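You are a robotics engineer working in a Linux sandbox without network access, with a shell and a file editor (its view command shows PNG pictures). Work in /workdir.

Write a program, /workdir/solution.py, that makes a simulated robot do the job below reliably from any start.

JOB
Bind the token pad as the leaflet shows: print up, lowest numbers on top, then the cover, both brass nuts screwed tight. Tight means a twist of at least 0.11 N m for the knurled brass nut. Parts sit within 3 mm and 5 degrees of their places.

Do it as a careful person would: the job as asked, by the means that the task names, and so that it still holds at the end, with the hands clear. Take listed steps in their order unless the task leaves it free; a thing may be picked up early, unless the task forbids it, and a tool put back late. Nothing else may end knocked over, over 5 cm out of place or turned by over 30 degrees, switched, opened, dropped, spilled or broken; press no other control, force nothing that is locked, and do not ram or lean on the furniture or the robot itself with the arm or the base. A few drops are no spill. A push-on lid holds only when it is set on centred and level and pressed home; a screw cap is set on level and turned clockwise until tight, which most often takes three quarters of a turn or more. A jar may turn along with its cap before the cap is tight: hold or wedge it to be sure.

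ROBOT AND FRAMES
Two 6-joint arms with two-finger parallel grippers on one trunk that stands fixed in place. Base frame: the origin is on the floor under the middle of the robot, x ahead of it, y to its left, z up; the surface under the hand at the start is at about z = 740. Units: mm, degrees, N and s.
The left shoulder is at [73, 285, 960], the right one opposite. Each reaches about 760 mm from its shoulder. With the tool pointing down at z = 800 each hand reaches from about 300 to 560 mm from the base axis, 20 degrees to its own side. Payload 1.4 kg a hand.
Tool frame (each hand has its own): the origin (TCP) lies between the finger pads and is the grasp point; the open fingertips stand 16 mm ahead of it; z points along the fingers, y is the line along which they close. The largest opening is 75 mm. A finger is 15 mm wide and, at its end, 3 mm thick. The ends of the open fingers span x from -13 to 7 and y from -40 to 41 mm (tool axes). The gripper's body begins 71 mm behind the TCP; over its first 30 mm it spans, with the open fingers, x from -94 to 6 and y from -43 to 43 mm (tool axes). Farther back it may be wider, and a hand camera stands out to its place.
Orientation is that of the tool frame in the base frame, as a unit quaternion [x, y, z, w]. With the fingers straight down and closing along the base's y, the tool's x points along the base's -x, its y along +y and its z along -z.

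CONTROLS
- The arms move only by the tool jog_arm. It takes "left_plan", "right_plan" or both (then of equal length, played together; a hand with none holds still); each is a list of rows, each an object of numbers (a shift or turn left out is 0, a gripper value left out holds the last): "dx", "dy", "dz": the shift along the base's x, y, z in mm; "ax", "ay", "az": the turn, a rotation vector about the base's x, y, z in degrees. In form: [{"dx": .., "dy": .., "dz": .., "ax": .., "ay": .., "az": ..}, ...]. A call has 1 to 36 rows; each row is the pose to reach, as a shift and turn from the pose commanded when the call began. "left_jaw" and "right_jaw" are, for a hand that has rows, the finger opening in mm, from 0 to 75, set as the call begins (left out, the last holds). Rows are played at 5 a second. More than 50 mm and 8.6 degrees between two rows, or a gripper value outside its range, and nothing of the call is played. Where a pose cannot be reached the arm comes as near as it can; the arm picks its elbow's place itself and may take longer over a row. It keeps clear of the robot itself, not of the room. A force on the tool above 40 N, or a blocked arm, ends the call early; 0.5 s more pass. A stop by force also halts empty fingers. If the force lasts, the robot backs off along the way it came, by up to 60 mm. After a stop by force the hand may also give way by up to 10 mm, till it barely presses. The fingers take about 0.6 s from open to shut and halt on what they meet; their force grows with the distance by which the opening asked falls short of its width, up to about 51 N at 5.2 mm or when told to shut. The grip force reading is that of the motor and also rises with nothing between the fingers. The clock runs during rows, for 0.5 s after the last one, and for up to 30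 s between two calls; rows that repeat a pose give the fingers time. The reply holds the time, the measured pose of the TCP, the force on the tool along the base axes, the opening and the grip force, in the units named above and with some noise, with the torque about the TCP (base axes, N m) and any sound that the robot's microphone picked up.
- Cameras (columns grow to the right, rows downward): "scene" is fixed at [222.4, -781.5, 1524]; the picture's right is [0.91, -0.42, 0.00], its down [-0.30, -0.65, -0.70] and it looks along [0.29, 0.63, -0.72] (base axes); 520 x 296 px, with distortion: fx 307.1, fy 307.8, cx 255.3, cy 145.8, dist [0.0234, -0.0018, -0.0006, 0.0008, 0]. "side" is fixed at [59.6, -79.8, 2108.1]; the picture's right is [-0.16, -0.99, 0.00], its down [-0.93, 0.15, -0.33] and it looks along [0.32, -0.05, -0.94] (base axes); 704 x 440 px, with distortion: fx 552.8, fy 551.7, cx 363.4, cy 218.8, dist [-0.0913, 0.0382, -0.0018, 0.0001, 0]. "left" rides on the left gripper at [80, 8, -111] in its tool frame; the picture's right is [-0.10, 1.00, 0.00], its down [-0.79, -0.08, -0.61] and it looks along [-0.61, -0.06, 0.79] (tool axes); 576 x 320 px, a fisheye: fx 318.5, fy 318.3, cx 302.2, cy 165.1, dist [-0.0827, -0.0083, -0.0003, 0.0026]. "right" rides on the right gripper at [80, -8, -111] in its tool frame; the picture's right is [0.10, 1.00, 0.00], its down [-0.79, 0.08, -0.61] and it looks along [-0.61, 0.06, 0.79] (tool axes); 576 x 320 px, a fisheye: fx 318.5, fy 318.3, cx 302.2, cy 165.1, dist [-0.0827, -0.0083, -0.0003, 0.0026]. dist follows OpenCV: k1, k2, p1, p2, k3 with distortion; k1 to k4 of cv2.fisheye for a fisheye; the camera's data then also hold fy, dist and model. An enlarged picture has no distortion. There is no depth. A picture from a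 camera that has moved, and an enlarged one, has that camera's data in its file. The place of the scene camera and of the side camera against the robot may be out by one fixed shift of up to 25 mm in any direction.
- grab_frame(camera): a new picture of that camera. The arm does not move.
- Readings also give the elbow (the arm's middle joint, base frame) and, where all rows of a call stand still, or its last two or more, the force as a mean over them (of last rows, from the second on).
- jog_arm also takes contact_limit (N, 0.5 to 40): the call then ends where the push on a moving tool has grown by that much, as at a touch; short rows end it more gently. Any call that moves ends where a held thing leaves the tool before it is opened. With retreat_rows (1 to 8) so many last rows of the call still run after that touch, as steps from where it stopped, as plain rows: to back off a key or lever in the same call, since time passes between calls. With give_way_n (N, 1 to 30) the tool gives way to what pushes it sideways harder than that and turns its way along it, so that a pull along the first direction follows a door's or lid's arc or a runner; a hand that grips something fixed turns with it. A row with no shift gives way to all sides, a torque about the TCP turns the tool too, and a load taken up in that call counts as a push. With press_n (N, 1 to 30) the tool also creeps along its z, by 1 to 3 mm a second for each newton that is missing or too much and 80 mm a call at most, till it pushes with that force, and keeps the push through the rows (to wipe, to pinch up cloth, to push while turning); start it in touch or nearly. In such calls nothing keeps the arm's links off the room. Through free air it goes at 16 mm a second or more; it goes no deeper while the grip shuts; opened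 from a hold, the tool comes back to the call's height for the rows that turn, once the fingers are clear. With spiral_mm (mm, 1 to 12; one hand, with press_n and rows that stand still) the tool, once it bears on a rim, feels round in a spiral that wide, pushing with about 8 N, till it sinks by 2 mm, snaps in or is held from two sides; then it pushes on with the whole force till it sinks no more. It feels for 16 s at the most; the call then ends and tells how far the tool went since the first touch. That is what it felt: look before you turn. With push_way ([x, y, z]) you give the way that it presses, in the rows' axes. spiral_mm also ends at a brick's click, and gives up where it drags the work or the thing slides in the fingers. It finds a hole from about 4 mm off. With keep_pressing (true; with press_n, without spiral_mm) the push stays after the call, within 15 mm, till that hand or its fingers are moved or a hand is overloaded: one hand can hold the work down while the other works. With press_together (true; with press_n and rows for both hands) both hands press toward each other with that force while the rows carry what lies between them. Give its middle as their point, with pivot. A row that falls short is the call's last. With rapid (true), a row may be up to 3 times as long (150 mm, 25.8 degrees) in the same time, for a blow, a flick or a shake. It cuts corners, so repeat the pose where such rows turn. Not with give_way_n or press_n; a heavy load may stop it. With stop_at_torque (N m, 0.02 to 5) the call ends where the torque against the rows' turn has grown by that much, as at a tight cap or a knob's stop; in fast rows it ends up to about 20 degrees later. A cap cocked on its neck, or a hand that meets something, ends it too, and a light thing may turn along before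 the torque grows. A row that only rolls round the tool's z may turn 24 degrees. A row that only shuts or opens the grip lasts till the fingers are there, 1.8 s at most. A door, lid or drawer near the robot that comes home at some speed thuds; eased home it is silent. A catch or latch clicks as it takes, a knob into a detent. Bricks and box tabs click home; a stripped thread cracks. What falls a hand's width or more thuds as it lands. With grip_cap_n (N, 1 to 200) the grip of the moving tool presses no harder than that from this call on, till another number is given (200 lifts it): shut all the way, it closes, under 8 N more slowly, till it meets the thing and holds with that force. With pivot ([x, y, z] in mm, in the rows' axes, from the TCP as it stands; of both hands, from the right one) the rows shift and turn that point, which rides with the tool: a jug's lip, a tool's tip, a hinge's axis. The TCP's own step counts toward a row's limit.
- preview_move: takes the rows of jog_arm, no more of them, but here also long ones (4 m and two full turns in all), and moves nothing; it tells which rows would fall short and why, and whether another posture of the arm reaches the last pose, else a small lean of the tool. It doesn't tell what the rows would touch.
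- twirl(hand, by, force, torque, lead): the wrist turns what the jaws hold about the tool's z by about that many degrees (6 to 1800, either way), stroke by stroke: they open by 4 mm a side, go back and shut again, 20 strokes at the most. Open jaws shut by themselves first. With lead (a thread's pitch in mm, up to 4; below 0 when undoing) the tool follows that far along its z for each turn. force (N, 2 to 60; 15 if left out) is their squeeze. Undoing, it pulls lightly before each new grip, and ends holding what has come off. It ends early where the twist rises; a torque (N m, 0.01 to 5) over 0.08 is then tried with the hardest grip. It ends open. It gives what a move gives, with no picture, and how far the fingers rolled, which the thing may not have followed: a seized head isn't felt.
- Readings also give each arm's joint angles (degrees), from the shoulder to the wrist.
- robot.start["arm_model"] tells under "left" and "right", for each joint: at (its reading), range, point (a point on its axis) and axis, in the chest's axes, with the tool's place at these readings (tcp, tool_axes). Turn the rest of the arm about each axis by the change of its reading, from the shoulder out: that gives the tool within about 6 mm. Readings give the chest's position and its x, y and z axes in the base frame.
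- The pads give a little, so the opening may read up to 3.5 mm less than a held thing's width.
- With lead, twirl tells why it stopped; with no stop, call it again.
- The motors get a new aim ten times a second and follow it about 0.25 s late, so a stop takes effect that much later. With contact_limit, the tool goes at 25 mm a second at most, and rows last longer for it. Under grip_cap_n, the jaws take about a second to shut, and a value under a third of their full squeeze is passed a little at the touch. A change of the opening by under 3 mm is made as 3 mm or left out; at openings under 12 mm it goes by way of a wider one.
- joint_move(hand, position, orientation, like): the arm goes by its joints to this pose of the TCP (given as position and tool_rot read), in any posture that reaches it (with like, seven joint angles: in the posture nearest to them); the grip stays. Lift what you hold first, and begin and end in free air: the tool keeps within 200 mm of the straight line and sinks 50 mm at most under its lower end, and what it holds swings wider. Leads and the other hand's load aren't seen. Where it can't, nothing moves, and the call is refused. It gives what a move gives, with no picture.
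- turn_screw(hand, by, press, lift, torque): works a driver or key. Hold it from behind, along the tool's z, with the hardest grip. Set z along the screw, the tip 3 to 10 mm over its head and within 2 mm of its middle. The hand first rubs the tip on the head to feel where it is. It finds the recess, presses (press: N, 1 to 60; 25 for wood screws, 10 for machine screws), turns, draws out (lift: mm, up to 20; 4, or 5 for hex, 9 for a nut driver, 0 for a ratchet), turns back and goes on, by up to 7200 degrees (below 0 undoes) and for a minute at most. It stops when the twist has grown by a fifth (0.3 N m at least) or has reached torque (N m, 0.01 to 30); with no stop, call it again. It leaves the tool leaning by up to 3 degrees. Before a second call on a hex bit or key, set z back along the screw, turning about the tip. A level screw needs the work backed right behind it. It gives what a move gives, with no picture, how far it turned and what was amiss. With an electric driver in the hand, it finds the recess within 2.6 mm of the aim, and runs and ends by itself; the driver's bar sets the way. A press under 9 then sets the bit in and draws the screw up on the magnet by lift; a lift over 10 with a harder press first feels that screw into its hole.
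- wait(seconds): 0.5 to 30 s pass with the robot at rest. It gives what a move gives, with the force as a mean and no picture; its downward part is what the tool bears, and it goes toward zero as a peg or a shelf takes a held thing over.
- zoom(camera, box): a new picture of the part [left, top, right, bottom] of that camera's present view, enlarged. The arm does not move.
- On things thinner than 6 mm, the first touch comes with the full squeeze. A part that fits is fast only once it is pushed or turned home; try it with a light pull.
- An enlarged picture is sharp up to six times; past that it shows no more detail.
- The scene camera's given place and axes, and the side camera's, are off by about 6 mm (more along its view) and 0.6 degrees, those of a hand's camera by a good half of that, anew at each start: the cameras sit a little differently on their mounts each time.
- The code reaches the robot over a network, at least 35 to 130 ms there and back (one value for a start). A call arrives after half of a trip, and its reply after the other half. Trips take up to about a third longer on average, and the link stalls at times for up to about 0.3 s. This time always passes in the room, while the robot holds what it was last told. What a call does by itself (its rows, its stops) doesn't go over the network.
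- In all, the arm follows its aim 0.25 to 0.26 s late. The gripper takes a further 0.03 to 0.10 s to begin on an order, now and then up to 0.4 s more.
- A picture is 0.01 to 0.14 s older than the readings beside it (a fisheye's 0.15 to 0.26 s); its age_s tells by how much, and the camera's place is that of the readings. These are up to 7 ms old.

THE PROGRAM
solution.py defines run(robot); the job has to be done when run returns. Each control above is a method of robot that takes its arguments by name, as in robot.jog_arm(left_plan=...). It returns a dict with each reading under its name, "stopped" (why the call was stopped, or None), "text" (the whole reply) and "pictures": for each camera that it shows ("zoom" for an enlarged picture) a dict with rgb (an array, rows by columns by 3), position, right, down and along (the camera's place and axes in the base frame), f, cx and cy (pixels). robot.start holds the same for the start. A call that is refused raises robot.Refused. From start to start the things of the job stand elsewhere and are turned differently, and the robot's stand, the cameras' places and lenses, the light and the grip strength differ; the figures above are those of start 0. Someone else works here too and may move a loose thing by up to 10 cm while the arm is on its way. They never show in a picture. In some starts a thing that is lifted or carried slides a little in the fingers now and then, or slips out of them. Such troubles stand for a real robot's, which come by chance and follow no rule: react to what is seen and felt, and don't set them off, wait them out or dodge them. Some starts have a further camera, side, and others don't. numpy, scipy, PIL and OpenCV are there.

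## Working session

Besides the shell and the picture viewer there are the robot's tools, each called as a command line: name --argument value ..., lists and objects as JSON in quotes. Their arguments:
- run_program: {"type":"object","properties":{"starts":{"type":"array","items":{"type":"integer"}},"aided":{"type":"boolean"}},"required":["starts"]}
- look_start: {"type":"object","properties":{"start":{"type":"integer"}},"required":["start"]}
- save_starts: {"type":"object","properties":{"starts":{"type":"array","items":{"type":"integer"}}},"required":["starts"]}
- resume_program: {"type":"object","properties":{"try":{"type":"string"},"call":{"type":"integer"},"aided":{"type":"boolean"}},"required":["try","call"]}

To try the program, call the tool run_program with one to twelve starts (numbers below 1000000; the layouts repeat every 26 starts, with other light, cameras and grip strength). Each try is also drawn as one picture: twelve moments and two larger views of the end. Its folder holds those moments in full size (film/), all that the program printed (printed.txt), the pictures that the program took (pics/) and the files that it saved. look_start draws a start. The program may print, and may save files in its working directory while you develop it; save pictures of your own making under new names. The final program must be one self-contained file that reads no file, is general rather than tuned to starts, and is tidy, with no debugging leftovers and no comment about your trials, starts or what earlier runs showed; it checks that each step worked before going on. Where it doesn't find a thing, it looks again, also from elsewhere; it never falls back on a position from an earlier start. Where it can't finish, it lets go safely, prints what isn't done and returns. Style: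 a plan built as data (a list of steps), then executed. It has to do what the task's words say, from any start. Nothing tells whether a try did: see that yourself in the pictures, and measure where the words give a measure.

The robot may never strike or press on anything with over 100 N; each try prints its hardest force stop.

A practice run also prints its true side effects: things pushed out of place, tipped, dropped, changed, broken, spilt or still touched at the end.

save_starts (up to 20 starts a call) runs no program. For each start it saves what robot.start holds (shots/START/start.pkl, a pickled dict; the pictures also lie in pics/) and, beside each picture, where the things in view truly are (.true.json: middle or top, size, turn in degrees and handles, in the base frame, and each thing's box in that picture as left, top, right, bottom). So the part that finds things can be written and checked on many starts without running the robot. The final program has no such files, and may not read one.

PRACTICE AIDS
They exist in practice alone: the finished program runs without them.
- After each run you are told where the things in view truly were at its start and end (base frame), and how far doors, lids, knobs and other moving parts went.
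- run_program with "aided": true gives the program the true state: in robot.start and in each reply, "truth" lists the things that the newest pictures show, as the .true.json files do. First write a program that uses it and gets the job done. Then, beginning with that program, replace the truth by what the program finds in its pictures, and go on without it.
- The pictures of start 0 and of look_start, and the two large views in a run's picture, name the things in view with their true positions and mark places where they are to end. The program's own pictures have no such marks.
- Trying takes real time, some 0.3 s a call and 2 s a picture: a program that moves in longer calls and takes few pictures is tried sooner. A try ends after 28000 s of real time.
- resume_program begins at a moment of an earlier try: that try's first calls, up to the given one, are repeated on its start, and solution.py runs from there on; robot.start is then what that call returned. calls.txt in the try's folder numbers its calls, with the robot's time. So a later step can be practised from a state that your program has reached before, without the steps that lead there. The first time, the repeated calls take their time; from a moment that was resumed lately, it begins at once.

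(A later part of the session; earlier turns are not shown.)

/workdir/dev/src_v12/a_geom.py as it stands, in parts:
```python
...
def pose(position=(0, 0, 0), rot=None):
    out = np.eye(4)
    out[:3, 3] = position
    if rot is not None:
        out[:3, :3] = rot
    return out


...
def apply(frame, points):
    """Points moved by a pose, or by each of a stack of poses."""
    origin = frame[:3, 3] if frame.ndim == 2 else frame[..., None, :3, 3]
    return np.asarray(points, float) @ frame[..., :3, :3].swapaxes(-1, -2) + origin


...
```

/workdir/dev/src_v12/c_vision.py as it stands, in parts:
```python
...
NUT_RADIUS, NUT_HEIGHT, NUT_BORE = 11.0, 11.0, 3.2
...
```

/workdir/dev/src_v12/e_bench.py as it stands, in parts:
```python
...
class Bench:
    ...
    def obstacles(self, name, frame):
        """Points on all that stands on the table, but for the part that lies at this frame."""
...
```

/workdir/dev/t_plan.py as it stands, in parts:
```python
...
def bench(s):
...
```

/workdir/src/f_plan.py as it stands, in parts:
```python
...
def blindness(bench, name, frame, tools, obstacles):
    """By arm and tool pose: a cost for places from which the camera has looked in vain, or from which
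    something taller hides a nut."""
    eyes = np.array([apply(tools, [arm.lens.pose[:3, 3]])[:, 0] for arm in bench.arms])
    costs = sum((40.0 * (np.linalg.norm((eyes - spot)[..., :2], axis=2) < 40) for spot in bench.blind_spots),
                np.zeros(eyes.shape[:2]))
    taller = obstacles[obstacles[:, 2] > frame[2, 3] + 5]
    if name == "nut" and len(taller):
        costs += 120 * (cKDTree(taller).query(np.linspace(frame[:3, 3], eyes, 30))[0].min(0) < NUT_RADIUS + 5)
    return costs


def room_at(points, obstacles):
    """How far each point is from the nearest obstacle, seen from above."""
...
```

```bash
cd /workdir && cat src/g_work.py src/e_bench.py
```

```text
# ---------------------------------------------------------- handling parts

GRIP, HARD_GRIP = 20.0, 200.0
VANTAGES = np.array(list(itertools.product(range(-120, 121, 10), range(-120, 121, 10), (0, 20, 40))))


def sight_nut(arm, guess, normal=UP):
    return fit_nut(arm.look(apply(guess, nut_points(14)), at_load=True), guess, normal)


def inspect(arm):
    """Measures how the part sits in the hand; gives how far it is from where it was taken to sit."""
    before = arm.held
    guess = arm.tool() @ before
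    if tilt_of(guess) > 50:
        return None
    if arm.part == "nut":
        frame = sight_nut(arm, guess, unit(np.cross(UP, arm.tool()[:3, 1])))
    else:
        view = arm.look(apply(guess, slab_corners(12)), at_load=True)
        fit = fit_slab(view, arm.part, arm.tool() @ before, (30, 30, 20, 12, 12, 20), 48)
        fit = fit_slab(view, arm.part, fit.frame, (10, 10, 10, 5, 5, 5), 8)
        debug_fit(arm, view, arm.part, fit)
        frame = fit.frame if fit.good else None
    if frame is None:
        return None
    arm.carry(arm.part, inverse(arm.tool()) @ frame)
    debug('inhand', difference(inverse(before) @ arm.held, np.eye(4)))
    return np.linalg.norm(arm.load - apply(before, body_of(arm.part)), axis=1).max()


def line_up(bench, name, frame, move):
    """Looks at the part from close by and brings the hand just above it; gives its frame."""
    arm, planned = move.arm, frame
    for gap in (18, 0):
        frame = bench.measure(arm, name, frame)
        if frame is None:
            bench.blind_spots.append(arm.eye())
        if frame is None or distance(frame, planned) > 14 or abs(wrap(yaw_of(frame) - yaw_of(planned))) > 7:
            raise Trouble(f"the {name} isn't where it was")
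        if gap:
            arm.straight(frame @ move.stance @ pose(gap * UP) @ move.grip)
    miss = difference(arm.tool(), frame @ move.stance @ pose(18 * UP) @ move.grip)
    if np.linalg.norm(miss[:2]) > (1.2 if name == "nut" else 2.0) or np.linalg.norm(miss[3:]) > 1.2:
        arm.settle(frame @ move.stance @ pose(12 * UP) @ move.grip, [[0, 0, 16]], 1.0 if name == "nut" else 1.6)
    return frame


def gripped(name, frame, move):
    """The frame of a part after the fingers have shut on it: they turn a slab square, or stand a propped one up."""
    if name == "nut":
        seen = sight_nut(move.arm, frame)
        return frame if seen is None else seen
    width, diagonal = move.arm.reading("width"), np.hypot(WIDTH, THICKNESS[name])
    if width > WIDTH - 1.5 or abs(frame[2, 1]) < 0.1:
        return frame @ move.stance @ pose(rot=turn(UP, 0.7 * wrap(2 * yaw_of(move.grip)) / 2))
    lean = np.degrees(np.arccos(WIDTH / diagonal) + np.arccos(width / diagonal))
    stood = frame @ move.stance @ pose(rot=turn((1, 0, 0), np.copysign(lean, frame[2, 1])))
    return shifted(stood, (foot_of(name, frame) - foot_of(name, stood)) * UP)


def take(bench, name, frame, move):
    """Picks the part up, if it still lies where the move expects it."""
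    arm = move.arm
    bench.go(arm, arm.raised(frame @ move.stance @ move.grip))
    arm.release()
    if tilt_of(frame) < 50:
        frame = line_up(bench, name, frame, move)
    target = frame @ move.stance @ move.grip
    arm.straight(target, 4)
    debug('at grasp', difference(arm.tool(), target), arm.reading('wrist_force'))
    for _ in range(3):
        if arm.tool()[2, 3] > target[2, 3] + 1.5:
            arm.straight(shifted(arm.tool(), -2.2 * UP))
    if arm.tool()[2, 3] > target[2, 3] + 3:
        raise Trouble(f"the fingers don't get down beside the {name}")
    arm.jaws(0, grip_cap_n=HARD_GRIP if name == "nut" else GRIP)
    debug('shut', difference(arm.tool(), target), arm.reading('width'), arm.reading('grip_force'))
    arm.carry(name, inverse(arm.tool()) @ gripped(name, frame, move))
    if not arm.has_hold():
        arm.release()
        raise Trouble(f"the fingers haven't got the {name}")
    bench.forget(name, frame)
    arm.straight(shifted(arm.tool(), 20 * UP), 5)
    arm.rise()
    inspect(arm)


def grip_of(arm):
    """The tool in the frame of the part that it holds."""
    return inverse(righted(arm.part, arm.tool() @ arm.held)) @ arm.tool()


def fingertips(arm):
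    return np.array([(x, y * arm.reading("width") / 2, 16) for x in (-8, 7) for y in (-1, 1)])


def overhang(arm):
    """How far the fingertips reach below the held part."""
    return -apply(inverse(arm.held), fingertips(arm))[:, 2].min() - height_of(arm.part)


def set_down(bench, arm, end):
    """Lowers the part to that frame and lets it go; gives the frame at which it is then found.
    A slab that is held on edge is tipped onto its back."""
    name, target = arm.part, end @ grip_of(arm)
    lowest = apply(target, np.vstack([arm.load, fingertips(arm)]))[:, 2].min()
    target = shifted(target, (foot_of(name, end) - lowest) * UP)
    if arm.tool()[2, 3] > target[2, 3] + 50:
        arm.straight(shifted(target, 14 * UP), 10)
    if arm.tool()[2, 3] > target[2, 3] + 1:
        arm.straight(target, 3)
    debug('lowered', difference(arm.tool(), target), arm.reading('wrist_force'))
    frame = arm.tool() @ arm.held
    if tilt_of(frame) < 16:
        sink(arm, arm.tool()[2, 3] - target[2, 3] + 0.5, 3)
    arm.release()
    if abs(frame[2, 1]) > 0.75:
        arm.straight(shifted(arm.tool(), (TABLE + 58 - arm.tool()[2, 3]) * UP), 7)
        arm.straight(shifted(arm.tool(), -55 * unit(frame[:3, 2] * [1, 1, 0])), 5)
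    arm.straight(shifted(arm.tool(), 20 * UP), 7)
    arm.rise()
    if tilt_of(end) > 90:
        end = levelled(shifted(end, 52 * unit(end[:3, 2] * [1, 1, 0])), TABLE + height_of(name))
    bench.note(name, end)
    frame = bench.measure(arm, name, end)
    return bench.locate(name, end) if frame is None else frame


def lay_down(bench, arm, spots):
    """Sets the part down on the first of these spots that the hand gets at; gives its frame."""
    grip, obstacles = grip_of(arm), bench.obstacles(arm.part, arm.tool() @ arm.held)
    spots = spots[np.minimum(arm.margin(spots @ grip), arm.margin(arm.raised(spots @ grip))) > 1]
    if not len(spots):
        raise Trouble(f"there is no room to lay the {arm.part} down")
    spot = next((spot for spot in spots[:200] if clearance(spot @ grip, obstacles) > 5), spots[0])
    bench.go(arm, arm.raised(spot @ grip))
    inspect(arm)
    return set_down(bench, arm, spot)


def drag(arm, shift):
    """Moves the tool by that much, adding what friction swallows."""
    start, length = arm.tool(), np.linalg.norm(shift)
    for step in (length + 5, 7, 7, 7, 7):
        if (arm.tool() - start)[:3, 3] @ unit(shift) < length:
            arm.straight(shifted(arm.tool(), step * unit(shift)), 4)
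    debug('drag', shift, (arm.tool() - start)[:3, 3], arm.reading('wrist_force'))


def rub(bench, arm, tool, depth, shifts, give=0.0):
    """Presses the shut fingertips on what lies under that pose, and moves them by one shift after the other.
    They follow it down as far as it may give way."""
    bench.go(arm, arm.raised(tool))
    arm.jaws(0, grip_cap_n=GRIP)
    arm.straight(shifted(tool, 6 * UP), 5)
    arm.straight(shifted(tool, -depth * UP), 2)
    debug('rub', difference(arm.tool(), tool), arm.reading('wrist_force'))
    for shift in shifts:
        while tool[2, 3] - give + 3 < arm.tool()[2, 3] and arm.reading("wrist_force")[2] < 4 and depth < give + 16:
            arm.straight(shifted(arm.tool(), -4 * UP), 2)
            depth += 4
        drag(arm, shift)
    arm.straight(shifted(arm.tool(), (depth + 20) * UP), 6)
    let_go(bench)


def slide(bench, name, frame, costs_at):
    """Drags a part over the table to where that function's costs are low; gives its frame.
    The fuller the pad, the harder the fingertips bear on it."""
    move = best_slide(bench, name, frame, costs_at)
    if move is None:
        raise Trouble(f"no hand gets at the {name} where it lies")
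    end = levelled(move.ends[0], move.ends[0, 2, 3])
    depth = 12 + (4 * bench.stack.index(name) if name in bench.stack else 0)
    drop = min(frame[2, 3] - end[2, 3], REST[2])
    rub(bench, move.arm, frame @ move.grip, depth, [np.append((end - frame)[:2, 3], -drop)])
    bench.forget(name, frame)
    bench.note(name, end)
    return bench.locate(name, end)


def nudge(bench, point, shifts):
    """Pushes a nut at that point with the shut fingertips, by the first of these shifts that is handy."""
    obstacles = bench.obstacles("nut", pose(point))
    ranks, yaws, pitches = np.transpose(list(itertools.product(range(len(shifts)), (-90, 90), (0, 20, 40))))
    ways = unit(np.array(shifts)[ranks])
    strokes = np.array(shifts)[ranks] + 10 * ways
    starts = np.array([pointing(point - 20 * way, np.degrees(np.arctan2(way[1], way[0])) + yaw, pitch) @ pose(-16 * UP)
                       for way, yaw, pitch in zip(ways, yaws, pitches)])
    costs = efforts(bench.arms, starts, np.eye(4)[None], 60)[..., 0] + pitches + 20 * ranks
    costs[:, [min(clearance(shifted(start, share * stroke), obstacles, 0) for share in (0, 0.5, 1)) < 2
              for start, stroke in zip(starts, strokes)]] = np.inf
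    if not np.isfinite(costs).any():
        raise Trouble("no hand gets at the nut where it lies")
    hand, best = np.unravel_index(costs.argmin(), costs.shape)
    arm = bench.arms[hand]
    debug('nudge', arm.hand, point, ways[best])
    bench.go(arm, arm.raised(starts[best]))
    arm.jaws(0, grip_cap_n=GRIP)
    arm.reach(starts[best], 4, 1.5)
    drag(arm, strokes[best])
    arm.rise()
    arm.release()


def topple(bench, frame):
    """Tips over a nut that stands on its rim; gives its frame."""
    middle, axis = apply(frame, -NUT_HEIGHT / 2 * UP), frame[:3, 2]
    way = axis * np.sign(axis @ (middle - bench.pad()[:3, 3])) * np.sign(bench.pad()[2, 3] - middle[2])
    aslant = [turn(UP, side * yaw) @ way * 40 for yaw in (45, 70, 90, 115) for side in (1, -1)]
    nudge(bench, middle + 7 * UP, [14 * way, -14 * way, *aslant])
    return bench.locate("nut", frame)


def fetch(bench, name, frame, goals, goal_costs):
    """Gets the part into a hand that can take it to one of the goals; gives that arm."""
    for _ in range(6):
        if name == "nut" and tilt_of(frame) > 45:
            frame = topple(bench, frame)
            continue
        move, last = next_move(bench, name, frame, goals, goal_costs)
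        if move is None:
            frame = slide(bench, name, frame, lambda ends: grasp_costs(bench, name, ends))
            continue
        take(bench, name, frame, move)
        if last:
            return move.arm
        frame = lay_down(bench, move.arm, move.ends)
    raise Trouble(f"the {name} doesn't come to lie handily")


def vantage(bench, arm, tool, heads):
    """A pose near that one from which the camera sees these post heads past the load. If it can be helped,
    no nut lies behind them, and the camera hasn't looked from there in vain."""
    tools = shifted(np.tile(tool, (len(VANTAGES), 1, 1)), VANTAGES)
    local = (heads - tools[:, None, :3, 3]) @ tool[:3, :3]
    eye = arm.lens.pose[:3, 3]
    sights = eye + np.linspace(0.2, 1, 40)[:, None, None, None] * (local - eye)
    free = outside([*gripper_hulls(float(arm.reading("width"))), arm.load], sights).min((0, 2)) > 7
    shown = arm.lens.shows(arm.lens.project(local), 12).all(1)
    costs = np.where(free & shown & (arm.margin(tools) > 5), np.linalg.norm(VANTAGES, axis=1), np.inf)
    if not np.isfinite(costs).any():
        raise Trouble("the posts can't be seen past the hand")
    eyes = apply(tool, eye) + VANTAGES
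    for nut in bench.nuts:
        aside = np.cross(apply(nut, -NUT_HEIGHT / 2 * UP) - heads, unit(heads - eyes[:, None]))
        costs += 8 * np.maximum(24 - np.linalg.norm(aside, axis=2).min(1), 0)
    for spot in bench.blind_spots:
        costs += 25 * (np.linalg.norm(eyes - spot, axis=1) < 22)
    return tools[costs.argmin()]


def sight_head(arm, head, within=np.inf):
    """Where a post's head is, or None if none shows so near to that point."""
    frame = fit_post(arm.look(apply(pose(head), revolved([(13, -6), (13, 10)]))), pose(head))
    return None if frame is None or distance(frame, pose(head)) > within else frame[:3, 3]


def sight_posts(arm, heads):
    """A level frame midway between the posts' heads, set like the pad's; None if they aren't about there."""
    seen = [sight_head(arm, head) for head in heads]
    if any(point is None for point in seen):
        return None
    eye, span = arm.eye(), seen[1] - seen[0]
    middle = eye + (np.mean(seen, 0) - eye) * np.linalg.norm(HOLES[1] - HOLES[0]) / np.linalg.norm(span)
    debug('posts', np.linalg.norm(span), middle - heads.mean(0))
    if abs(middle[2] - heads[0, 2]) > 3.5:
        return None
    return flat_pose(*middle, np.degrees(np.arctan2(span[1], span[0]))) @ pose(-HOLES.mean(0))


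def recheck_pad(bench, arm):
    """After the posts didn't show where they should: either the pad has moved, or this is no place to look from."""
    bench.blind_spots.append(arm.eye())
    if bench.measure(arm, bench.stack[-1], bench.pad()) is None:
        bench.locate(bench.stack[-1], bench.pad())


def sink(arm, depth, slack):
    """Goes straight down by that much, unless the hand falls behind by more than the slack."""
    goal, behind = arm.tool()[2, 3] - depth, 0.0
    while arm.tool()[2, 3] > goal + 0.7 and behind < slack:
        before = arm.tool()
        step = np.clip(before[2, 3] - goal, 2.5, 6)
        arm.straight(shifted(before, -step * UP), 1.3)
        gained = before[2, 3] - arm.tool()[2, 3]
        behind += max(step - gained, -1)
        debug('sink', round(step, 1), difference(arm.tool(), before)[:3], arm.reading('wrist_force'))
        if gained < step / 2 and arm.reading("wrist_force")[2] > 4.5:
            break


def let_go(bench):
    """Empties both hands, laying down what they still hold, and lifts them clear."""
    for arm in bench.arms:
        name = arm.part
        if name:
            frame = levelled(arm.tool() @ arm.held, TABLE + height_of(name))
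            if arm.has_hold():
                arm.rise()
                spots, costs = free_spots(bench, name, frame)
                costs = costs + efforts([arm], spots, grip_of(arm)[None]).ravel() + 0.1 * distance(spots, frame)
                lay_down(bench, arm, spots[np.argsort(costs)])
            else:
                bench.note(name, frame)
        arm.carry(None)
        arm.push(0)
        arm.release()
        arm.rise()


# ----------------------------------------------------------- the workplace

FIRST_NUMBERS = {"pink": 1, "yellow": 501, "green": 1001, "blue": 1501}
WADS = sorted(FIRST_NUMBERS, key=FIRST_NUMBERS.get, reverse=True)   # from the bottom up
REST = np.array([112.0, 40.0, 14.0])
LOOKOUTS = ((0, 250, 985, 2), (55, 260, 985, 3), (45, 340, 1000, 22), (15, 340, 1000, 22), (-20, 330, 1000, 22))


def top_points(length, width):
    return table_grid((0, 0), (1, 1), 1 / 12, 0)[:, ::3].reshape(-1, 3) * [length / 2, width / 2, 1]


class Bench:
    """Both arms, and what is known of the things on the table."""

    def __init__(self, robot):
        self.link, self.calibration = Link(robot), Calibration()
        self.arms = [Arm(self.link, hand, self.calibration) for hand in HANDS]
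        self.slabs, self.nuts, self.rests, self.bumps, self.blind_spots = {}, [], [], [], []
        self.stack, self.turns, self.printed = ["board"], [0.0, 0.0], {}

    def level(self, name):
        """The height at which a part's top is expected."""
        if name == "nut":
            return TABLE + NUT_HEIGHT
        if name in self.stack:
            return TABLE + sum(THICKNESS[below] for below in self.stack[:self.stack.index(name) + 1])
        raised = name == "cover" and (name not in self.slabs or self.slabs[name][2, 3] > TABLE + 10)
        return TABLE + THICKNESS[name] + raised * REST[2]

    def pad(self, above=0.0):
        """The frame of the pad's top, or one that much higher."""
        return levelled(self.slabs[self.stack[-1]], self.level(self.stack[-1]) + above)

    def heads(self, pad=None):
        """Where the posts end."""
        return apply(levelled(self.pad() if pad is None else pad, TABLE + POST_TOP), HOLES)

    def on_posts(self, frame):
        """Whether a slab at this frame has the posts in its holes."""
        if self.stack[-1] not in self.slabs:
            return False
        return np.linalg.norm((apply(frame, HOLES) - self.heads())[:, :2], axis=1).max() < 12

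    def note(self, name, frame):
        if name == "nut":
            self.nuts = [other for other in self.nuts if distance(other, frame) > 21] + [frame]
            return
        self.slabs[name] = frame
        if name in self.stack or self.on_posts(frame):
            return
        gap = frame[2, 3] - TABLE - THICKNESS[name]
        if name == "cover" and abs(gap - REST[2]) < 5:
            self.rests = [other for other in self.rests if distance(other, frame) > 21] + [frame]
        if gap > 8 or tilt_of(frame) > 3.5:
            self.bumps.append(frame)    # something lies under the slab there

    def forget(self, name, frame):
        self.slabs.pop(name, None)
        self.nuts = [other for other in self.nuts if name != "nut" or distance(other, frame) > 21]

    def obstacles(self, name, frame):
        """Points on all that stands on the table, but for the part that lies at this frame."""
        points = [apply(other, top_points(LENGTH, WIDTH)) for kind, other in self.slabs.items() if kind != name]
        points += [apply(other, nut_points()) for other in self.nuts if name != "nut" or distance(other, frame) > 21]
        points += [apply(rest, top_points(*REST[:2])) - THICKNESS["cover"] * UP for rest in self.rests
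                   if name != "cover" or distance(rest, frame) > 21]
        if name not in self.stack and self.stack[-1] in self.slabs:
            points += [self.heads() - drop * UP for drop in np.arange(5, POST_TOP, 5)]
            points += [head + POST_RADIUS * ring(6) for head in self.heads()]
        return np.vstack([np.zeros((0, 3)), *points])

    def park(self, arm):
        parked = arm.radial(*LOOKOUTS[-1])
        if distance(arm.tool(), parked) > 30:
            arm.travel(parked)

    def go(self, arm, target):
        """Travels there, with the other arm out of the way."""
        self.park(next(other for other in self.arms if other is not arm))
        arm.travel(target)

    # ---- looking

    def measure(self, arm, name, guess):
        """A close look at a part that lies about there; its frame, or None."""
        frame = self.measure_nut(arm, guess) if name == "nut" else self.measure_slab(arm, name, guess)
        if frame is not None:
            self.forget(name, guess)
            self.note(name, frame)
        return frame

    def measure_nut(self, arm, guess):
        on_pad = guess[2, 3] > self.level("nut") + 25
        level = self.pad(NUT_HEIGHT)[2, 3] if on_pad else self.level("nut")
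        for _ in range(2):
            guess = levelled(guess, level)
            frame = fit_loose_nut(arm.look(apply(guess, nut_points(10 if on_pad else 22))), guess)
            if frame is None or distance(frame, guess) < 12:
                break
            guess = frame
        return frame if frame is None or tilt_of(frame) > 45 else levelled(frame, level)

    def fit_from(self, view, name, guess, tilt):
        """Fits a slab that may be tilted by about so much against the guess; None if the picture doesn't agree."""
        stacked = name in self.stack[1:]
        rise, tilt = (2, np.clip(tilt_of(self.slabs[name]), 0.7, 4)) if stacked else (30, tilt)
        leeway = (60, 60, rise, tilt, tilt, 20)
        frame, clarity = facing(view, name, fit_slab(view, name, guess, leeway, 48).frame)
        if stacked and frame[:3, 0] @ self.pad()[:3, 0] < 0:
            frame = frame @ HALF_TURN
        fit = fit_slab(view, name, frame, leeway, 8)
        debug_fit(self, view, name, fit, tilt, clarity, print_share(view, fit.frame))
        sure = fit.support[2:4].min() > 0.2 if stacked else clarity > 0.25 or tilt_of(fit.frame) > 45
        return fit if fit.good and sure else None

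    def fit_fallen(self, view, name, near):
        """The best fit of a slab that has come to rest on or against the pad, or None."""
        fits = []
        for rise, leans in ((45, (0, -30, 30)), (25, (0, -25, 25)), (33, (-55, 55, -85, 85))):
            place = search_blob(view, name, TABLE + rise, near[:2, 3])
            for lean in () if place is None else leans:
                guess = place @ pose(rot=turn((1, 0, 0), lean))
                if apply(inverse(guess), view.pose[:3, 3])[2] > 40:
                    fits.append(self.fit_from(view, name, guess, 20))
        fits = [fit for fit in fits if fit and fit.support.sum() > 3.3 and foot_of(name, fit.frame) > TABLE - 8]
        return max(fits, key=lambda fit: fit.support.sum(), default=None)

    def measure_slab(self, arm, name, guess):
        for _ in range(2):
            view = arm.look(apply(guess, slab_corners(22, (0, 30 if name == "board" else 0))))
            places = [place for place, _ in search_slab(view, name, guess[2, 3], guess[:2, 3], (170, 170))]
            nearest = min(places, key=lambda place: distance(place, guess), default=guess)
            guess = guess if tilt_of(guess) > 4 and distance(nearest, guess) < 20 else nearest
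            fit = self.fit_from(view, name, guess, 6)
            if name not in self.stack and not (fit and fit.support.sum() > 4):
                fallen = self.fit_fallen(view, name, guess)
                fit = fallen if not fit or fallen and fallen.support.sum() > fit.support.sum() + 0.5 else fit
            if fit:
                in_camera = inverse(view.pose) @ fit.frame
                self.printed[name] = print_share(view, fit.frame) > 0.05
                if name not in self.stack and self.on_posts(fit.frame):
                    self.calibration.observe(arm, view, name, fit, self.pad(THICKNESS[name])[2, 3])
                elif name != "cover" or name in self.stack:
                    self.calibration.observe(arm, view, name, fit, self.level(name))
                return arm.place(view).pose @ in_camera
            if not places or view.shows(view.project(apply(guess, slab_corners()))).all():
                break
        return None

    def scan(self, arm, names):
        """Looks for these parts in a wide picture from where the arm is; gives the frames found, by name."""
        view, found = arm.look(), {}
        for name in names:
            if name == "nut":
                guesses = search_nuts(arm.place(view))
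            else:
                places = search_slab(arm.place(view), name, self.level(name))
                guesses = [place for place, share in places if share > 0.4]
            looks = (self.measure(arm, name, guess) for guess in guesses
                     if distance(guess, view.pose) < 620 and guess[0, 3] < 790)
            frames = list(itertools.islice((frame for frame in looks if frame is not None), 3 if name == "nut" else 1))
            if name == "nut":
                self.nuts = frames + [nut for nut in self.nuts if all(distance(nut, frame) > 40 for frame in frames)]
            if frames:
                found[name] = frames[0]
        return found

    def survey(self):
        for arm in self.arms:
            self.park(arm)
        for arm in self.arms:
            arm.calibrate_camera()
            for lookout in LOOKOUTS:
                self.go(arm, arm.radial(*lookout))
                self.scan(arm, [*WADS, "board", "cover", "nut"])
        for arm in self.arms:
            for name in sorted(set(self.slabs) - {"cover"}, key=lambda name: arm.radius(self.slabs[name][:3, 3])):
                for _, tool in itertools.islice(self.overlooks(self.slabs[name][:3, 3], [arm]), 2):
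                    if self.calibration.sightings[arm.hand] < 6:
                        self.go(arm, tool)
                        self.measure(arm, name, self.slabs[name])

    def overlooks(self, point, arms=None):
        """Arms and poses from which that point shows well, best first."""
        for arm in sorted(arms or self.arms, key=lambda arm: arm.radius(point)):
            radius = arm.radius(point)
            reach, pitch = np.clip(radius - 60, 230, 470), np.clip((radius - 500) / 8, 0, 25)
            tools = [arm.radial(swing - arm.side * arm.azimuth(point), reach, point[2] + height, pitch)
                     for swing, height in ((0, 150), (16, 200), (-16, 175))]
            tools[1:1] = [pointing(point + 110 * UP, arm.azimuth(point) + yaw) for yaw in (-85, 85)]
            yield from ((arm, tool) for tool in tools if radius < 800 and arm.margin(tool) > 0)

    def locate(self, name, hint):
        """A part's present frame: where it was seen last, or else wherever it is."""
        for arm, tool in itertools.islice(self.overlooks(hint[:3, 3]), 5) if hint is not None else ():
            self.go(arm, tool)
            frame = self.measure(arm, name, hint)
            frame = self.scan(arm, [name]).get(name) if frame is None else frame
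            if frame is not None:
                return frame
        if hint is not None and name not in self.stack:
            self.forget(name, hint)
        for arm, lookout in itertools.product(self.arms, LOOKOUTS):
            self.go(arm, arm.radial(*lookout))
            frame = self.scan(arm, [name]).get(name)
            if frame is not None:
                return frame
        raise Trouble(f"the {name} is nowhere to be seen")
```

```bash
cd /workdir && cat src/h_stack.py; ls runs | tail -5; cat rs.sh mk.sh dev/x33.py; tail -60 runs/085*/dbg.txt | cut -c1-200
```

```text
# ------------------------------------------------------ building the stack

def bring_pad_near(bench):
    """Drags the pad to a better place if the hands can't work on it where it is."""
    for _ in range(4):
        if np.isfinite(site_costs(bench, bench.pad()[None])[0]):
            return
        top = bench.stack[-1]
        slide(bench, top, bench.locate(top, bench.pad()), lambda ends: 3 * site_costs(bench, ends))
    raise Trouble("the pad lies out of the hands' reach")


def place_board(bench):
    """Leaves the back board where it lies, unless the hands would work there at the limit of their reach."""
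    for _ in range(3):
        frame = bench.locate("board", bench.slabs.get("board"))
        cost = site_costs(bench, frame[None])[0]
        debug('site', cost)
        if cost < 30:
            return
        spots, costs = free_spots(bench, "board", frame)
        costs += 3 * site_costs(bench, spots) + 0.1 * distance(spots, frame)
        move = best_move(bench, "board", frame, spots, costs, False)
        if move is None or site_costs(bench, move.ends[:1])[0] > cost - 15:
            break
        take(bench, "board", frame, move)
        lay_down(bench, move.arm, move.ends)
    bring_pad_near(bench)


def hovering(arm, pad):
    """The tool's pose that has the held slab a little above the posts of a pad."""
    return levelled(pad, TABLE + POST_TOP + THICKNESS[arm.part] + 18) @ inverse(arm.held)


def close_in(bench, arm, posts):
    """Both posts show only from far aside, and the arm's readings are exact only over short ways. So this
    sights the nearer post again from close by; gives the corrected frame, or None if the post isn't there."""
    tool = hovering(arm, posts)
    head = min(apply(posts, HOLES), key=lambda head: np.linalg.norm(head - apply(tool, arm.lens.pose[:3, 3])))
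    arm.travel(vantage(bench, arm, tool, head[None]))
    seen = sight_head(arm, head, 8)
    debug('close', None if seen is None else seen - head, (arm.tool() - tool)[:3, 3], unit(head - arm.eye()))
    return None if seen is None else shifted(posts, seen - head)


def aim_at_posts(bench, arm):
    """Looks past the held slab for the posts; gives the frame between their heads."""
    top = bench.stack[-1]
    for _ in range(4):
        bench.go(arm, vantage(bench, arm, hovering(arm, bench.pad()), bench.heads()))
        if inspect(arm) is None:
            raise Trouble(f"the {arm.part} can't be made out in the hand")
        posts = sight_posts(arm, bench.heads())
        posts = None if posts is None else close_in(bench, arm, posts)
        if posts is not None:
            bench.slabs[top] = levelled(posts, bench.level(top))
            return posts
        recheck_pad(bench, arm)
    raise Trouble("the posts can't be made out")


def descent(name, way):
    """The frames that a slab goes through against that of the posts' heads, and how deep its holes must get.
    A hole's lower edge catches where a post's thread ends, if it rubs there. So a wad leans, and pushes
    the posts along the way it leans: then they only touch the holes' upper edges."""
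    def at(depth, leaning, pushed):
        middle, lean = HOLES.mean(0), from_rotvec([5 * leaning, 3 * way * leaning, 0])
        place = pose(middle + [2.5 * way * pushed, -2.5 * pushed, -depth], lean)
        return place @ pose(THICKNESS[name] * UP - middle)

    if name == "cover":
        return [at(depth, 0, 0) for depth in (*np.arange(-4.5, 6), 6, 6)], 3.0
    frames = [at(depth, 1, np.clip((depth - 4) / 8, 0, 1)) for depth in range(-7, 14)]
    return frames + [at(14, 0.6, 1), at(15, 0.3, 1), at(16, 0, 1), at(16, 0, 1)], 11.0


def back_out(arm, depths):
    """Takes the slab off the posts with its deeper end first, lest it jam there and lift the pad."""
    high, low = apply(arm.tool() @ arm.held, HOLES)[np.argsort(depths)]
    angle = 1.4 * np.degrees(np.ptp(depths) / np.linalg.norm(low - high))
    arm.straight(pose(high, turn(np.cross(low - high, UP), angle)) @ pose(-high) @ arm.tool(), 1.5)
    arm.straight(shifted(arm.tool(), 25 * UP), 3)


def thread(bench, arm):
    """Brings the held slab's holes over the posts and down on them."""
    name = arm.part
    for number, skew in enumerate((0, 0, 0.7, -0.7)):
        posts = aim_at_posts(bench, arm) @ flat_pose(0, 0, 0, skew)
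        frames, needed = descent(name, (-1) ** (number + len(bench.stack)))
        for _ in range(3):
            if overhang(arm) + THICKNESS[name] < min(2.5, THICKNESS[name] / 3):
                raise Trouble(f"the {name} has slid to the fingers' ends")
            arm.settle(posts @ frames[0] @ inverse(arm.held), apply(arm.held, HOLES), 0.5)
            slid = inspect(arm)
            if slid is not None and slid < 1.2:
                break
        arm.play([posts @ frame @ inverse(arm.held) for frame in frames[1:]])
        seen = inspect(arm) is not None
        depths = posts[2, 3] - apply(arm.tool() @ arm.held, HOLES - THICKNESS[name] * UP)[:, 2]
        debug('RESULT', name, 'PASS' if depths.min() > needed else 'FAIL', depths, arm.reading('wrist_force'))
        if seen and depths.min() > min(needed, posts[2, 3] - bench.pad()[2, 3] - overhang(arm) - 2):
            return
        back_out(arm, depths)
    raise Trouble(f"the {name} doesn't go onto the posts")


def seat_gap(bench, name, frame):
    """How far a slab's holes are above their place on the pad."""
    return apply(frame, HOLES)[:, 2].max() - bench.pad(THICKNESS[name])[2, 3]


def lies_flat(bench, name, frame, gap=2.2, tilt=1.6):
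    debug('seat', name, apply(frame, HOLES)[:, 2] - bench.pad(THICKNESS[name])[2, 3], tilt_of(frame), bench.on_posts(frame))
    return seat_gap(bench, name, frame) < gap and tilt_of(frame) < tilt


def rub_down(bench, name, frame, length):
    """Rubs a slab that hangs on the posts to and fro with the fingertips, so that it drops; gives its frame."""
    spot, give = apply(frame, (0, (12 if name == "cover" else 20) - length, 0)), seat_gap(bench, name, frame)
    tools = np.array([pointing(spot + 16 * UP, yaw_of(frame) + yaw) for yaw in range(0, 360, 30)])
    tools = tools[[clearance(shifted(tool, -give * UP), bench.heads(), 0) > 4 for tool in tools]]
    costs = efforts(bench.arms, tools, np.eye(4)[None], 40)[..., 0]
    if not np.isfinite(costs).any():
        return frame
    hand, way = np.unravel_index(costs.argmin(), costs.shape)
    strokes = [length * heading(yaw_of(frame) + yaw) for yaw in (90, 270, 0, 180, 90, 270)]
    rub(bench, bench.arms[hand], tools[way], 6, strokes, give)
    return bench.locate(name, frame)


def shows_posts(bench, name, frame):
    """Whether both posts show in a slab's holes. Its place doesn't tell: it may lie just beside them,
    and the pad may have been moved."""
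    if not bench.on_posts(frame) and seat_gap(bench, name, frame) < -2.2:
        return False
    unseen = [0, 1]
    for arm, tool in itertools.islice(bench.overlooks(frame[:3, 3]), 4):
        bench.go(arm, tool)
        slab = bench.measure(arm, name, frame)
        unseen = [post for post in unseen if slab is None or sight_head(arm, bench.heads(slab)[post], 6) is None]
        debug('unseen', name, unseen)
        if not unseen:
            return True
    return False


def comes_home(bench, name, frame):
    """Whether a slab ends flat on the pad with the posts through it, after a rub if it hangs on them.
    The cover's last bit may be left to the nuts."""
    for length in (3, 7):
        if bench.on_posts(frame) and not is_propped(frame) and not lies_flat(bench, name, frame):
            frame = rub_down(bench, name, frame, length)
    slack = dict(gap=4.5, tilt=4.8) if name == "cover" else {}
    return lies_flat(bench, name, frame, **slack) and shows_posts(bench, name, frame)


def stack(bench, name):
    """Puts a slab over the posts, flat on what is there already."""
    bring_pad_near(bench)
    if not comes_home(bench, name, bench.locate(name, bench.slabs.get(name))):
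        arm = fetch(bench, name, bench.slabs[name], bench.pad(THICKNESS[name])[None], np.zeros(1))
        thread(bench, arm)
        seat = levelled(arm.tool() @ arm.held, bench.pad(THICKNESS[name])[2, 3])
        bench.slabs[bench.stack[-1]] = shifted(seat, -THICKNESS[name] * UP)
        if not comes_home(bench, name, set_down(bench, arm, seat)):
            raise Trouble(f"the {name} doesn't lie flat on the pad")
    del bench.slabs[bench.stack[-1]]
    bench.stack.append(name)
083_start115
083_start116
083_start117
084_start114
085_start114
#!/bin/sh
# rs.sh run tag extra.py... : build with an embedded checkpoint
run=$1; tag=$2; shift; shift
./mk.sh "$@"
python3 - $run $tag <<'P'
import sys,glob,pickle,base64,zlib
f=glob.glob(f'runs/{sys.argv[1]}*/ck_{sys.argv[2]}.pkl')[0]; raw=open(f,'rb').read()
open('solution.py','a').write('STATE = %r\n'%base64.b64encode(zlib.compress(raw)).decode())
print(f,'call',pickle.loads(raw)['call'])
P
#!/bin/sh
cat src/[a-w]_*.py "$@" dev/harness.py > solution.py
python3 -m pyflakes solution.py 2>/dev/null | grep -v -E "LOG|imported but|redefinition"; python3 -c "import ast;ast.parse(open('solution.py').read())"

def run(robot):
    b = restore(robot)
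    let_go(b)
    for step in PLAN[FIRST:]:
        if not carry_out(b, step, 4): break
3 fit cover True [1.   0.42 0.25 1.   0.   0.5 ] [ 440.2  -141.83  786.45] 137.41 tilt 0.21 [0.7  1.   0.13]
3 cal right cover False [ 0.   -0.09 -0.25 -0.04  0.21 -0.17] 0.5
5 round [ 464.12 -189.67  801.17] tilt 0.0 score 0.78 found 0.68 err 0.095
5 on post 0 [-0.01  0.13 10.27]
10 stance 0.85 0
10 round [437.51 -74.28 750.06] tilt 0.0 score 0.85 found 1.0 err 0.111
10 move nut True right 124 grip [0.  0.  8.5] 60 0 to [ 390.41 -119.15  806.  ] 40 stance 0
14 stance 0.8 0.79
14 round [436.05 -73.09 750.56] tilt 0.0 score 0.68 found 0.72 err 0.114
18 stance 0.41 0.38
Trouble: the nut isn't where it was
23 fit cover True [1.   0.71 0.2  1.   0.   0.5 ] [ 440.28 -141.95  786.58] 137.42 tilt 0.17 [0.7  0.81 0.13]
23 cal right cover False [ 0.11 -0.15 -0.12  0.08  0.15 -0.04] 0.2
25 round [ 466.4  -189.41  797.37] tilt 0.0 score 0.78 found 0.79 err 0.101
25 on post 0 [-0.03  0.3   9.87]
28 stance 0.53 0.5
32 stance 0.83 0
32 round [436.9  -73.   748.76] tilt 0.0 score 0.83 found 0.94 err 0.099
32 move nut True right 164 grip [0.  0.  8.5] 60 0 to [ 390.49 -119.28  806.  ] 40 stance 0
35 stance 0.8 0.79
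35 round [436.15 -73.26 751.13] tilt 0.0 score 0.68 found 0.71 err 0.06
38 stance 0.43 0.4
Trouble: the nut isn't where it was
43 fit cover True [1.   0.54 0.2  1.   0.   0.5 ] [ 440.44 -141.76  786.75] 137.41 tilt 0.19 [0.7  1.   0.12]
43 cal right cover False [ 0.25  0.08  0.05  0.03  0.19 -0.02] 0.2
45 round [ 465.   -189.51  800.01] tilt 0.0 score 0.79 found 0.76 err 0.119
45 on post 0 [-0.01  0.16  9.77]
48 stance 0.53 0.5
52 stance 0.84 0
52 round [437.15 -73.53 748.4 ] tilt 0.0 score 0.84 found 0.93 err 0.093
52 move nut True right 203 grip [0.  0.  8.5] 60 0 to [ 390.66 -119.08  806.  ] 40 stance 0
55 stance 0.8 0.79
55 round [436.07 -73.11 750.92] tilt 0.0 score 0.68 found 0.72 err 0.086
58 stance 0.45 0.42
Trouble: the nut isn't where it was
63 fit cover True [1.   0.58 0.3  1.   0.   0.56] [ 440.43 -141.77  786.7 ] 137.42 tilt 0.12 [0.7  1.   0.13]
63 cal right cover False [0.16 0.04 0.   0.09 0.08 0.02] 0.1
65 round [ 464.57 -189.53  800.95] tilt 0.0 score 0.78 found 0.79 err 0.109
65 on post 0 [-0.02  0.17 10.07]
68 stance 0.53 0.5
72 stance 0.83 0
72 round [437.21 -73.32 747.8 ] tilt 0.0 score 0.83 found 0.94 err 0.105
72 move nut True right 244 grip [0.  0.  8.5] 60 0 to [ 390.63 -119.1   806.  ] 40 stance 0
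75 stance 0.79 0.79
75 round [435.87 -73.55 751.29] tilt 0.0 score 0.68 found 0.71 err 0.064
78 stance 0.42 0.39
Trouble: the nut isn't where it was
real 75 calls 78
```

```bash
cd /workdir && python3 - <<'P'
from dev.sub import sub
sub('src/f_plan.py',('''    """By arm and tool pose: a cost for places from which the camera has looked in vain, or from which
    something taller hides a nut."""
    eyes = np.array([apply(tools, [arm.lens.pose[:3, 3]])[:, 0] for arm in bench.arms])
    costs = sum((40.0 * (np.linalg.norm((eyes - spot)[..., :2], axis=2) < 40) for spot in bench.blind_spots),
                np.zeros(eyes.shape[:2]))
    taller = obstacles[obstacles[:, 2] > frame[2, 3] + 5]
    if name == "nut" and len(taller):
        costs += 120 * (cKDTree(taller).query(np.linspace(frame[:3, 3], eyes, 30))[0].min(0) < NUT_RADIUS + 5)
    return costs
''','''    """By arm and tool pose: a cost for places from which the camera has looked in vain, or from which
    something taller hides a nut. Either gets only one more chance."""
    eyes = np.array([apply(tools, [arm.lens.pose[:3, 3]])[:, 0] for arm in bench.arms])
    costs = np.zeros(eyes.shape[:2])
    for spot in bench.blind_spots:
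        costs = np.where(np.linalg.norm((eyes - spot)[..., :2], axis=2) < 40, np.where(costs, np.inf, 40), costs)
    taller = obstacles[obstacles[:, 2] > frame[2, 3] + 5]
    if name == "nut" and len(taller):
        hidden = cKDTree(taller).query(np.linspace(frame[:3, 3], eyes, 30))[0].min(0) < NUT_RADIUS + 5
        costs[hidden] += np.inf if bench.blind_spots else 120
    return costs
'''))
P
echo "FIRST = 8" > /tmp/f.py; ./rs.sh 083_start114 first7 dev/x33.py /tmp/f.py
```

```text
runs/083_start114/ck_first7.pkl call 617
```

resume_program --try "083_start114" --call 728

```text
start 114: the program ran to its end; ended at 1944 s after 351 calls; force stops 0; side effects: none; picture: runs/086_start114/film.png
truly, at the start (base frame, mm): back board middle [576.0, -226.0, 767.0], turned -127.0 degrees; blue token wad middle [321.0, 37.0, 745.0], turned -40.0 degrees; green token wad middle [324.0, -187.0, 745.0], turned 150.0 degrees; yellow token wad middle [274.0, 238.0, 745.0], turned -125.0 degrees; pink token wad middle [368.0, -422.0, 745.0], turned -163.0 degrees; red pad cover middle [555.0, 58.0, 755.0], turned -93.0 degrees; knurled brass nut middle [481.0, -26.0, 745.0], turned -72.0 degrees; knurled brass nut middle [482.0, -250.0, 745.0], turned 176.0 degrees; cover rest middle [555.0, 58.0, 747.0], turned -93.0 degrees
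truly, at the end (base frame, mm): back board middle [429.0, -128.0, 767.0], turned 152.0 degrees; blue token wad middle [429.0, -129.0, 749.0], turned 152.0 degrees; green token wad middle [429.0, -129.0, 759.0], turned 153.0 degrees; yellow token wad middle [429.0, -129.0, 769.0], turned 153.0 degrees; pink token wad middle [429.0, -129.0, 779.0], turned 153.0 degrees; red pad cover middle [429.0, -128.0, 785.0], turned 153.0 degrees; knurled brass nut middle [375.0, -119.0, 792.0], turned 86.0 degrees; knurled brass nut middle [467.0, -167.0, 792.0], turned -39.0 degrees
Trouble: the nut isn't where it was
real 768 calls 351
```

```bash
cd /workdir && grep -v -E " (stance|round|fit|cal|stroke|regrip) " runs/086*/dbg.txt | cut -c1-170 | head -90
```

```text
5 on post 0 [-0.02  0.19 10.5 ]
Trouble: the nut isn't where it was
24 on post 0 [-0.03  0.28  9.78]
31 slide nut right 19 grip [ 0.  0. 16.] 0 by [-4.34 24.62  0.  ] [10.53 25.75]
35 rub [ 0.53  0.72 -0.16  0.05 -0.39  0.05] [-2.  -0.1  5.2]
38 drag [-4.34 24.62 -0.  ] [-3.61 30.47 -0.42] [-1.5 -3.2  4.8]
52 at grasp [-0.03 -0.28  0.65 -0.09 -0.08  0.  ] [-0.2 -0.1  0.8]
53 shut [-0.41  0.02  0.44  0.12  0.34  0.01] 20.2 55.9
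59 inhand [ 0.1   0.15 -0.21 -0.   -0.   -0.  ]
62 inhand [-0.31 -0.04 -0.02  0.   -0.    0.  ]
64 settle True [1.   0.38 0.92]
66 inhand [ 0.02 -0.14 -0.38  0.   -0.   -0.  ]
67 bear (0, 6.5) [ 0.21  1.13 -1.37] [-0.3  0.3  4.6]
73 inhand [-0.14  0.14  0.04  0.09 -0.06 -0.08]
75 settle True [0.63 1.21 2.34]
76 settle False [0.65 0.59 0.35]
77 settle False [ 0.06 -0.4   0.86]
79 inhand [-0.2  -0.08 -0.12 -0.   -0.    0.  ]
80 bear (0, 0) [ 0.74 -0.04 -2.05] [-0.1  0.   3.4]
80 RESULT nut 0 0.5
87 inhand [ 0.04  0.21  0.83  0.    0.   -0.  ]
89 settle True [ 0.59 -0.01  0.45]
91 inhand [ 0.3  -0.02 -0.35  0.   -0.   -0.  ]
92 bear (0, 6.5) [ 0.31  1.42 -0.19] [1.  1.1 5.7]
98 inhand [-0.1   0.15  0.16  0.    0.   -0.  ]
100 settle True [1.23 0.03 0.47]
101 settle True [-1.08 -0.57 -0.54]
102 settle False [ 0.62 -0.48  0.46]
103 settle True [-0.1   0.59 -0.58]
105 inhand [0.39 0.15 0.02 0.   0.   0.  ]
106 bear (-0.8, 0) [ 0.86  0.73 -0.25] [0.8 0.6 5.3]
106 RESULT nut 1 0.14
113 inhand [-0.57 -0.04 -1.11 -0.   -0.   -0.  ]
118 inhand [ 0.17  0.17  0.17 -0.   -0.    0.  ]
120 settle True [ 1.06  0.71 -0.66]
122 inhand [ 0.29 -0.05 -0.27 -0.    0.   -0.  ]
123 bear (0, 6.5) [-0.53  0.27 -1.83] [-2.6 -1.5  6.3]
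129 inhand [-0.26  0.03 -0.17 -0.    0.   -0.  ]
131 settle True [-0.01  0.33 -0.69]
133 inhand [-0.43 -0.11  0.34 -0.   -0.   -0.  ]
134 bear (0.6, 0) [ 0.86 -0.87 -2.67] [-0.8  0.3  3.3]
134 RESULT nut 2 1.03
141 inhand [ 0.5  -0.    0.56 -0.09  0.06 -0.  ]
146 inhand [-0.02  0.07 -0.61 -0.   -0.    0.  ]
148 settle True [-0.79 -1.42 -0.12]
149 settle False [ 1.09 -0.15 -0.26]
151 inhand [-0.01 -0.19  0.44  0.    0.    0.  ]
152 bear (0, 6.5) [-0.66  1.3  -0.7 ] [1.3 1.6 5.6]
158 inhand [-0.01 -0.08 -0.04  0.    0.   -0.  ]
160 settle True [0.97 0.88 0.81]
161 settle False [-0.53 -0.33 -1.29]
162 settle False [ 0.08 -0.11  1.23]
164 inhand [ 0.56 -0.11  0.02  0.    0.   -0.  ]
165 bear (-1.5, 0) [-0.06  0.96 -2.35] [-0.4  0.5  3.2]
165 RESULT nut 3 1.62
286 tighten 5.52 torque -0.005 gap 7.2 19.2 [-2.8  0.1 22.2] [ 366.23 -121.98  806.79] 45
287 tighten 5.55 torque -0.035 gap 7.0 19.4 [-3.  -0.5 21.5] [ 366.51 -121.93  806.65] 45
289 tighten 5.58 torque 0.025 gap 7.0 19.4 [-6.3 -2.1 24.2] [ 366.84 -122.1   806.3 ] 50
290 tighten 5.61 torque -0.005 gap 6.9 19.2 [-2.1 -1.  24.9] [ 366.87 -122.26  806.09] 50
291 tighten 5.64 torque 0.025 gap 6.8 19.2 [-2.6 -1.8 25.2] [ 367.09 -122.43  806.01] 50
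292 tighten 5.66 torque -0.045 gap 6.4 19.2 [ 0.4 -1.4 23.1] [ 367.04 -122.12  805.86] 50
293 tighten 5.69 torque -0.015 gap 6.8 19.2 [-0.1 -0.2 23.6] [ 367.16 -121.77  806.2 ] 50
294 tighten 5.72 torque 0.025 gap 6.6 19.2 [ 2.1  0.3 23.9] [ 367.3  -121.66  805.94] 50
295 tighten 5.75 torque -0.035 gap 6.7 19.2 [ 0.  -1.4 25.4] [ 367.14 -121.03  805.8 ] 50
296 tighten 5.77 torque -0.025 gap 6.3 19.2 [-0.4 -1.7 24.4] [ 367.18 -121.22  805.56] 50
297 tighten 5.8 torque 0.015 gap 5.9 19.2 [-4.  -4.4 24.3] [ 367.7  -121.    805.19] 50
298 tighten 5.83 torque -0.015 gap 5.8 19.2 [-1.5 -4.6 25.1] [ 367.83 -120.89  805.  ] 50
299 tighten 5.86 torque -0.025 gap 5.6 19.2 [-1.4 -3.8 25. ] [ 367.53 -120.56  804.83] 50
300 tighten 5.89 torque -0.025 gap 5.4 19.2 [-1.1 -4.3 25.1] [ 367.6  -119.89  804.63] 50
312 tighten 5.91 torque 0.005 gap 7.7 19.2 [-5.  -0.5 18.9] [ 369.59 -118.12  807.73] 40
314 tighten 5.94 torque -0.015 gap 7.7 19.2 [-4.7 -0.8 22.9] [ 369.97 -118.05  807.16] 47
320 tighten 5.96 torque 0.01 gap 7.4 19.4 [-3.1  1.5 21.8] [ 371.4  -118.29  806.93] 47
327 tighten 5.99 torque 0.047 gap 7.1 19.4 [-3.7  1.  23.1] [ 372.46 -118.94  806.58] 51
333 tighten 6.02 torque 0.117 gap 7.0 19.4 [-2.1  1.3 23.5] [ 373.14 -119.19  806.36] 51
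339 tighten 6.04 torque 0.212 gap 6.5 19.4 [-2.4  0.1 23.7] [ 373.55 -119.15  806.16] 51
347 on post 1 [-0.61  0.62 14.27]
348 on post 0 [-0.08  0.44 11.28]
349 CHECKPOINT second8 966
351 CHECKPOINT hands9 968
real 768 calls 351
```

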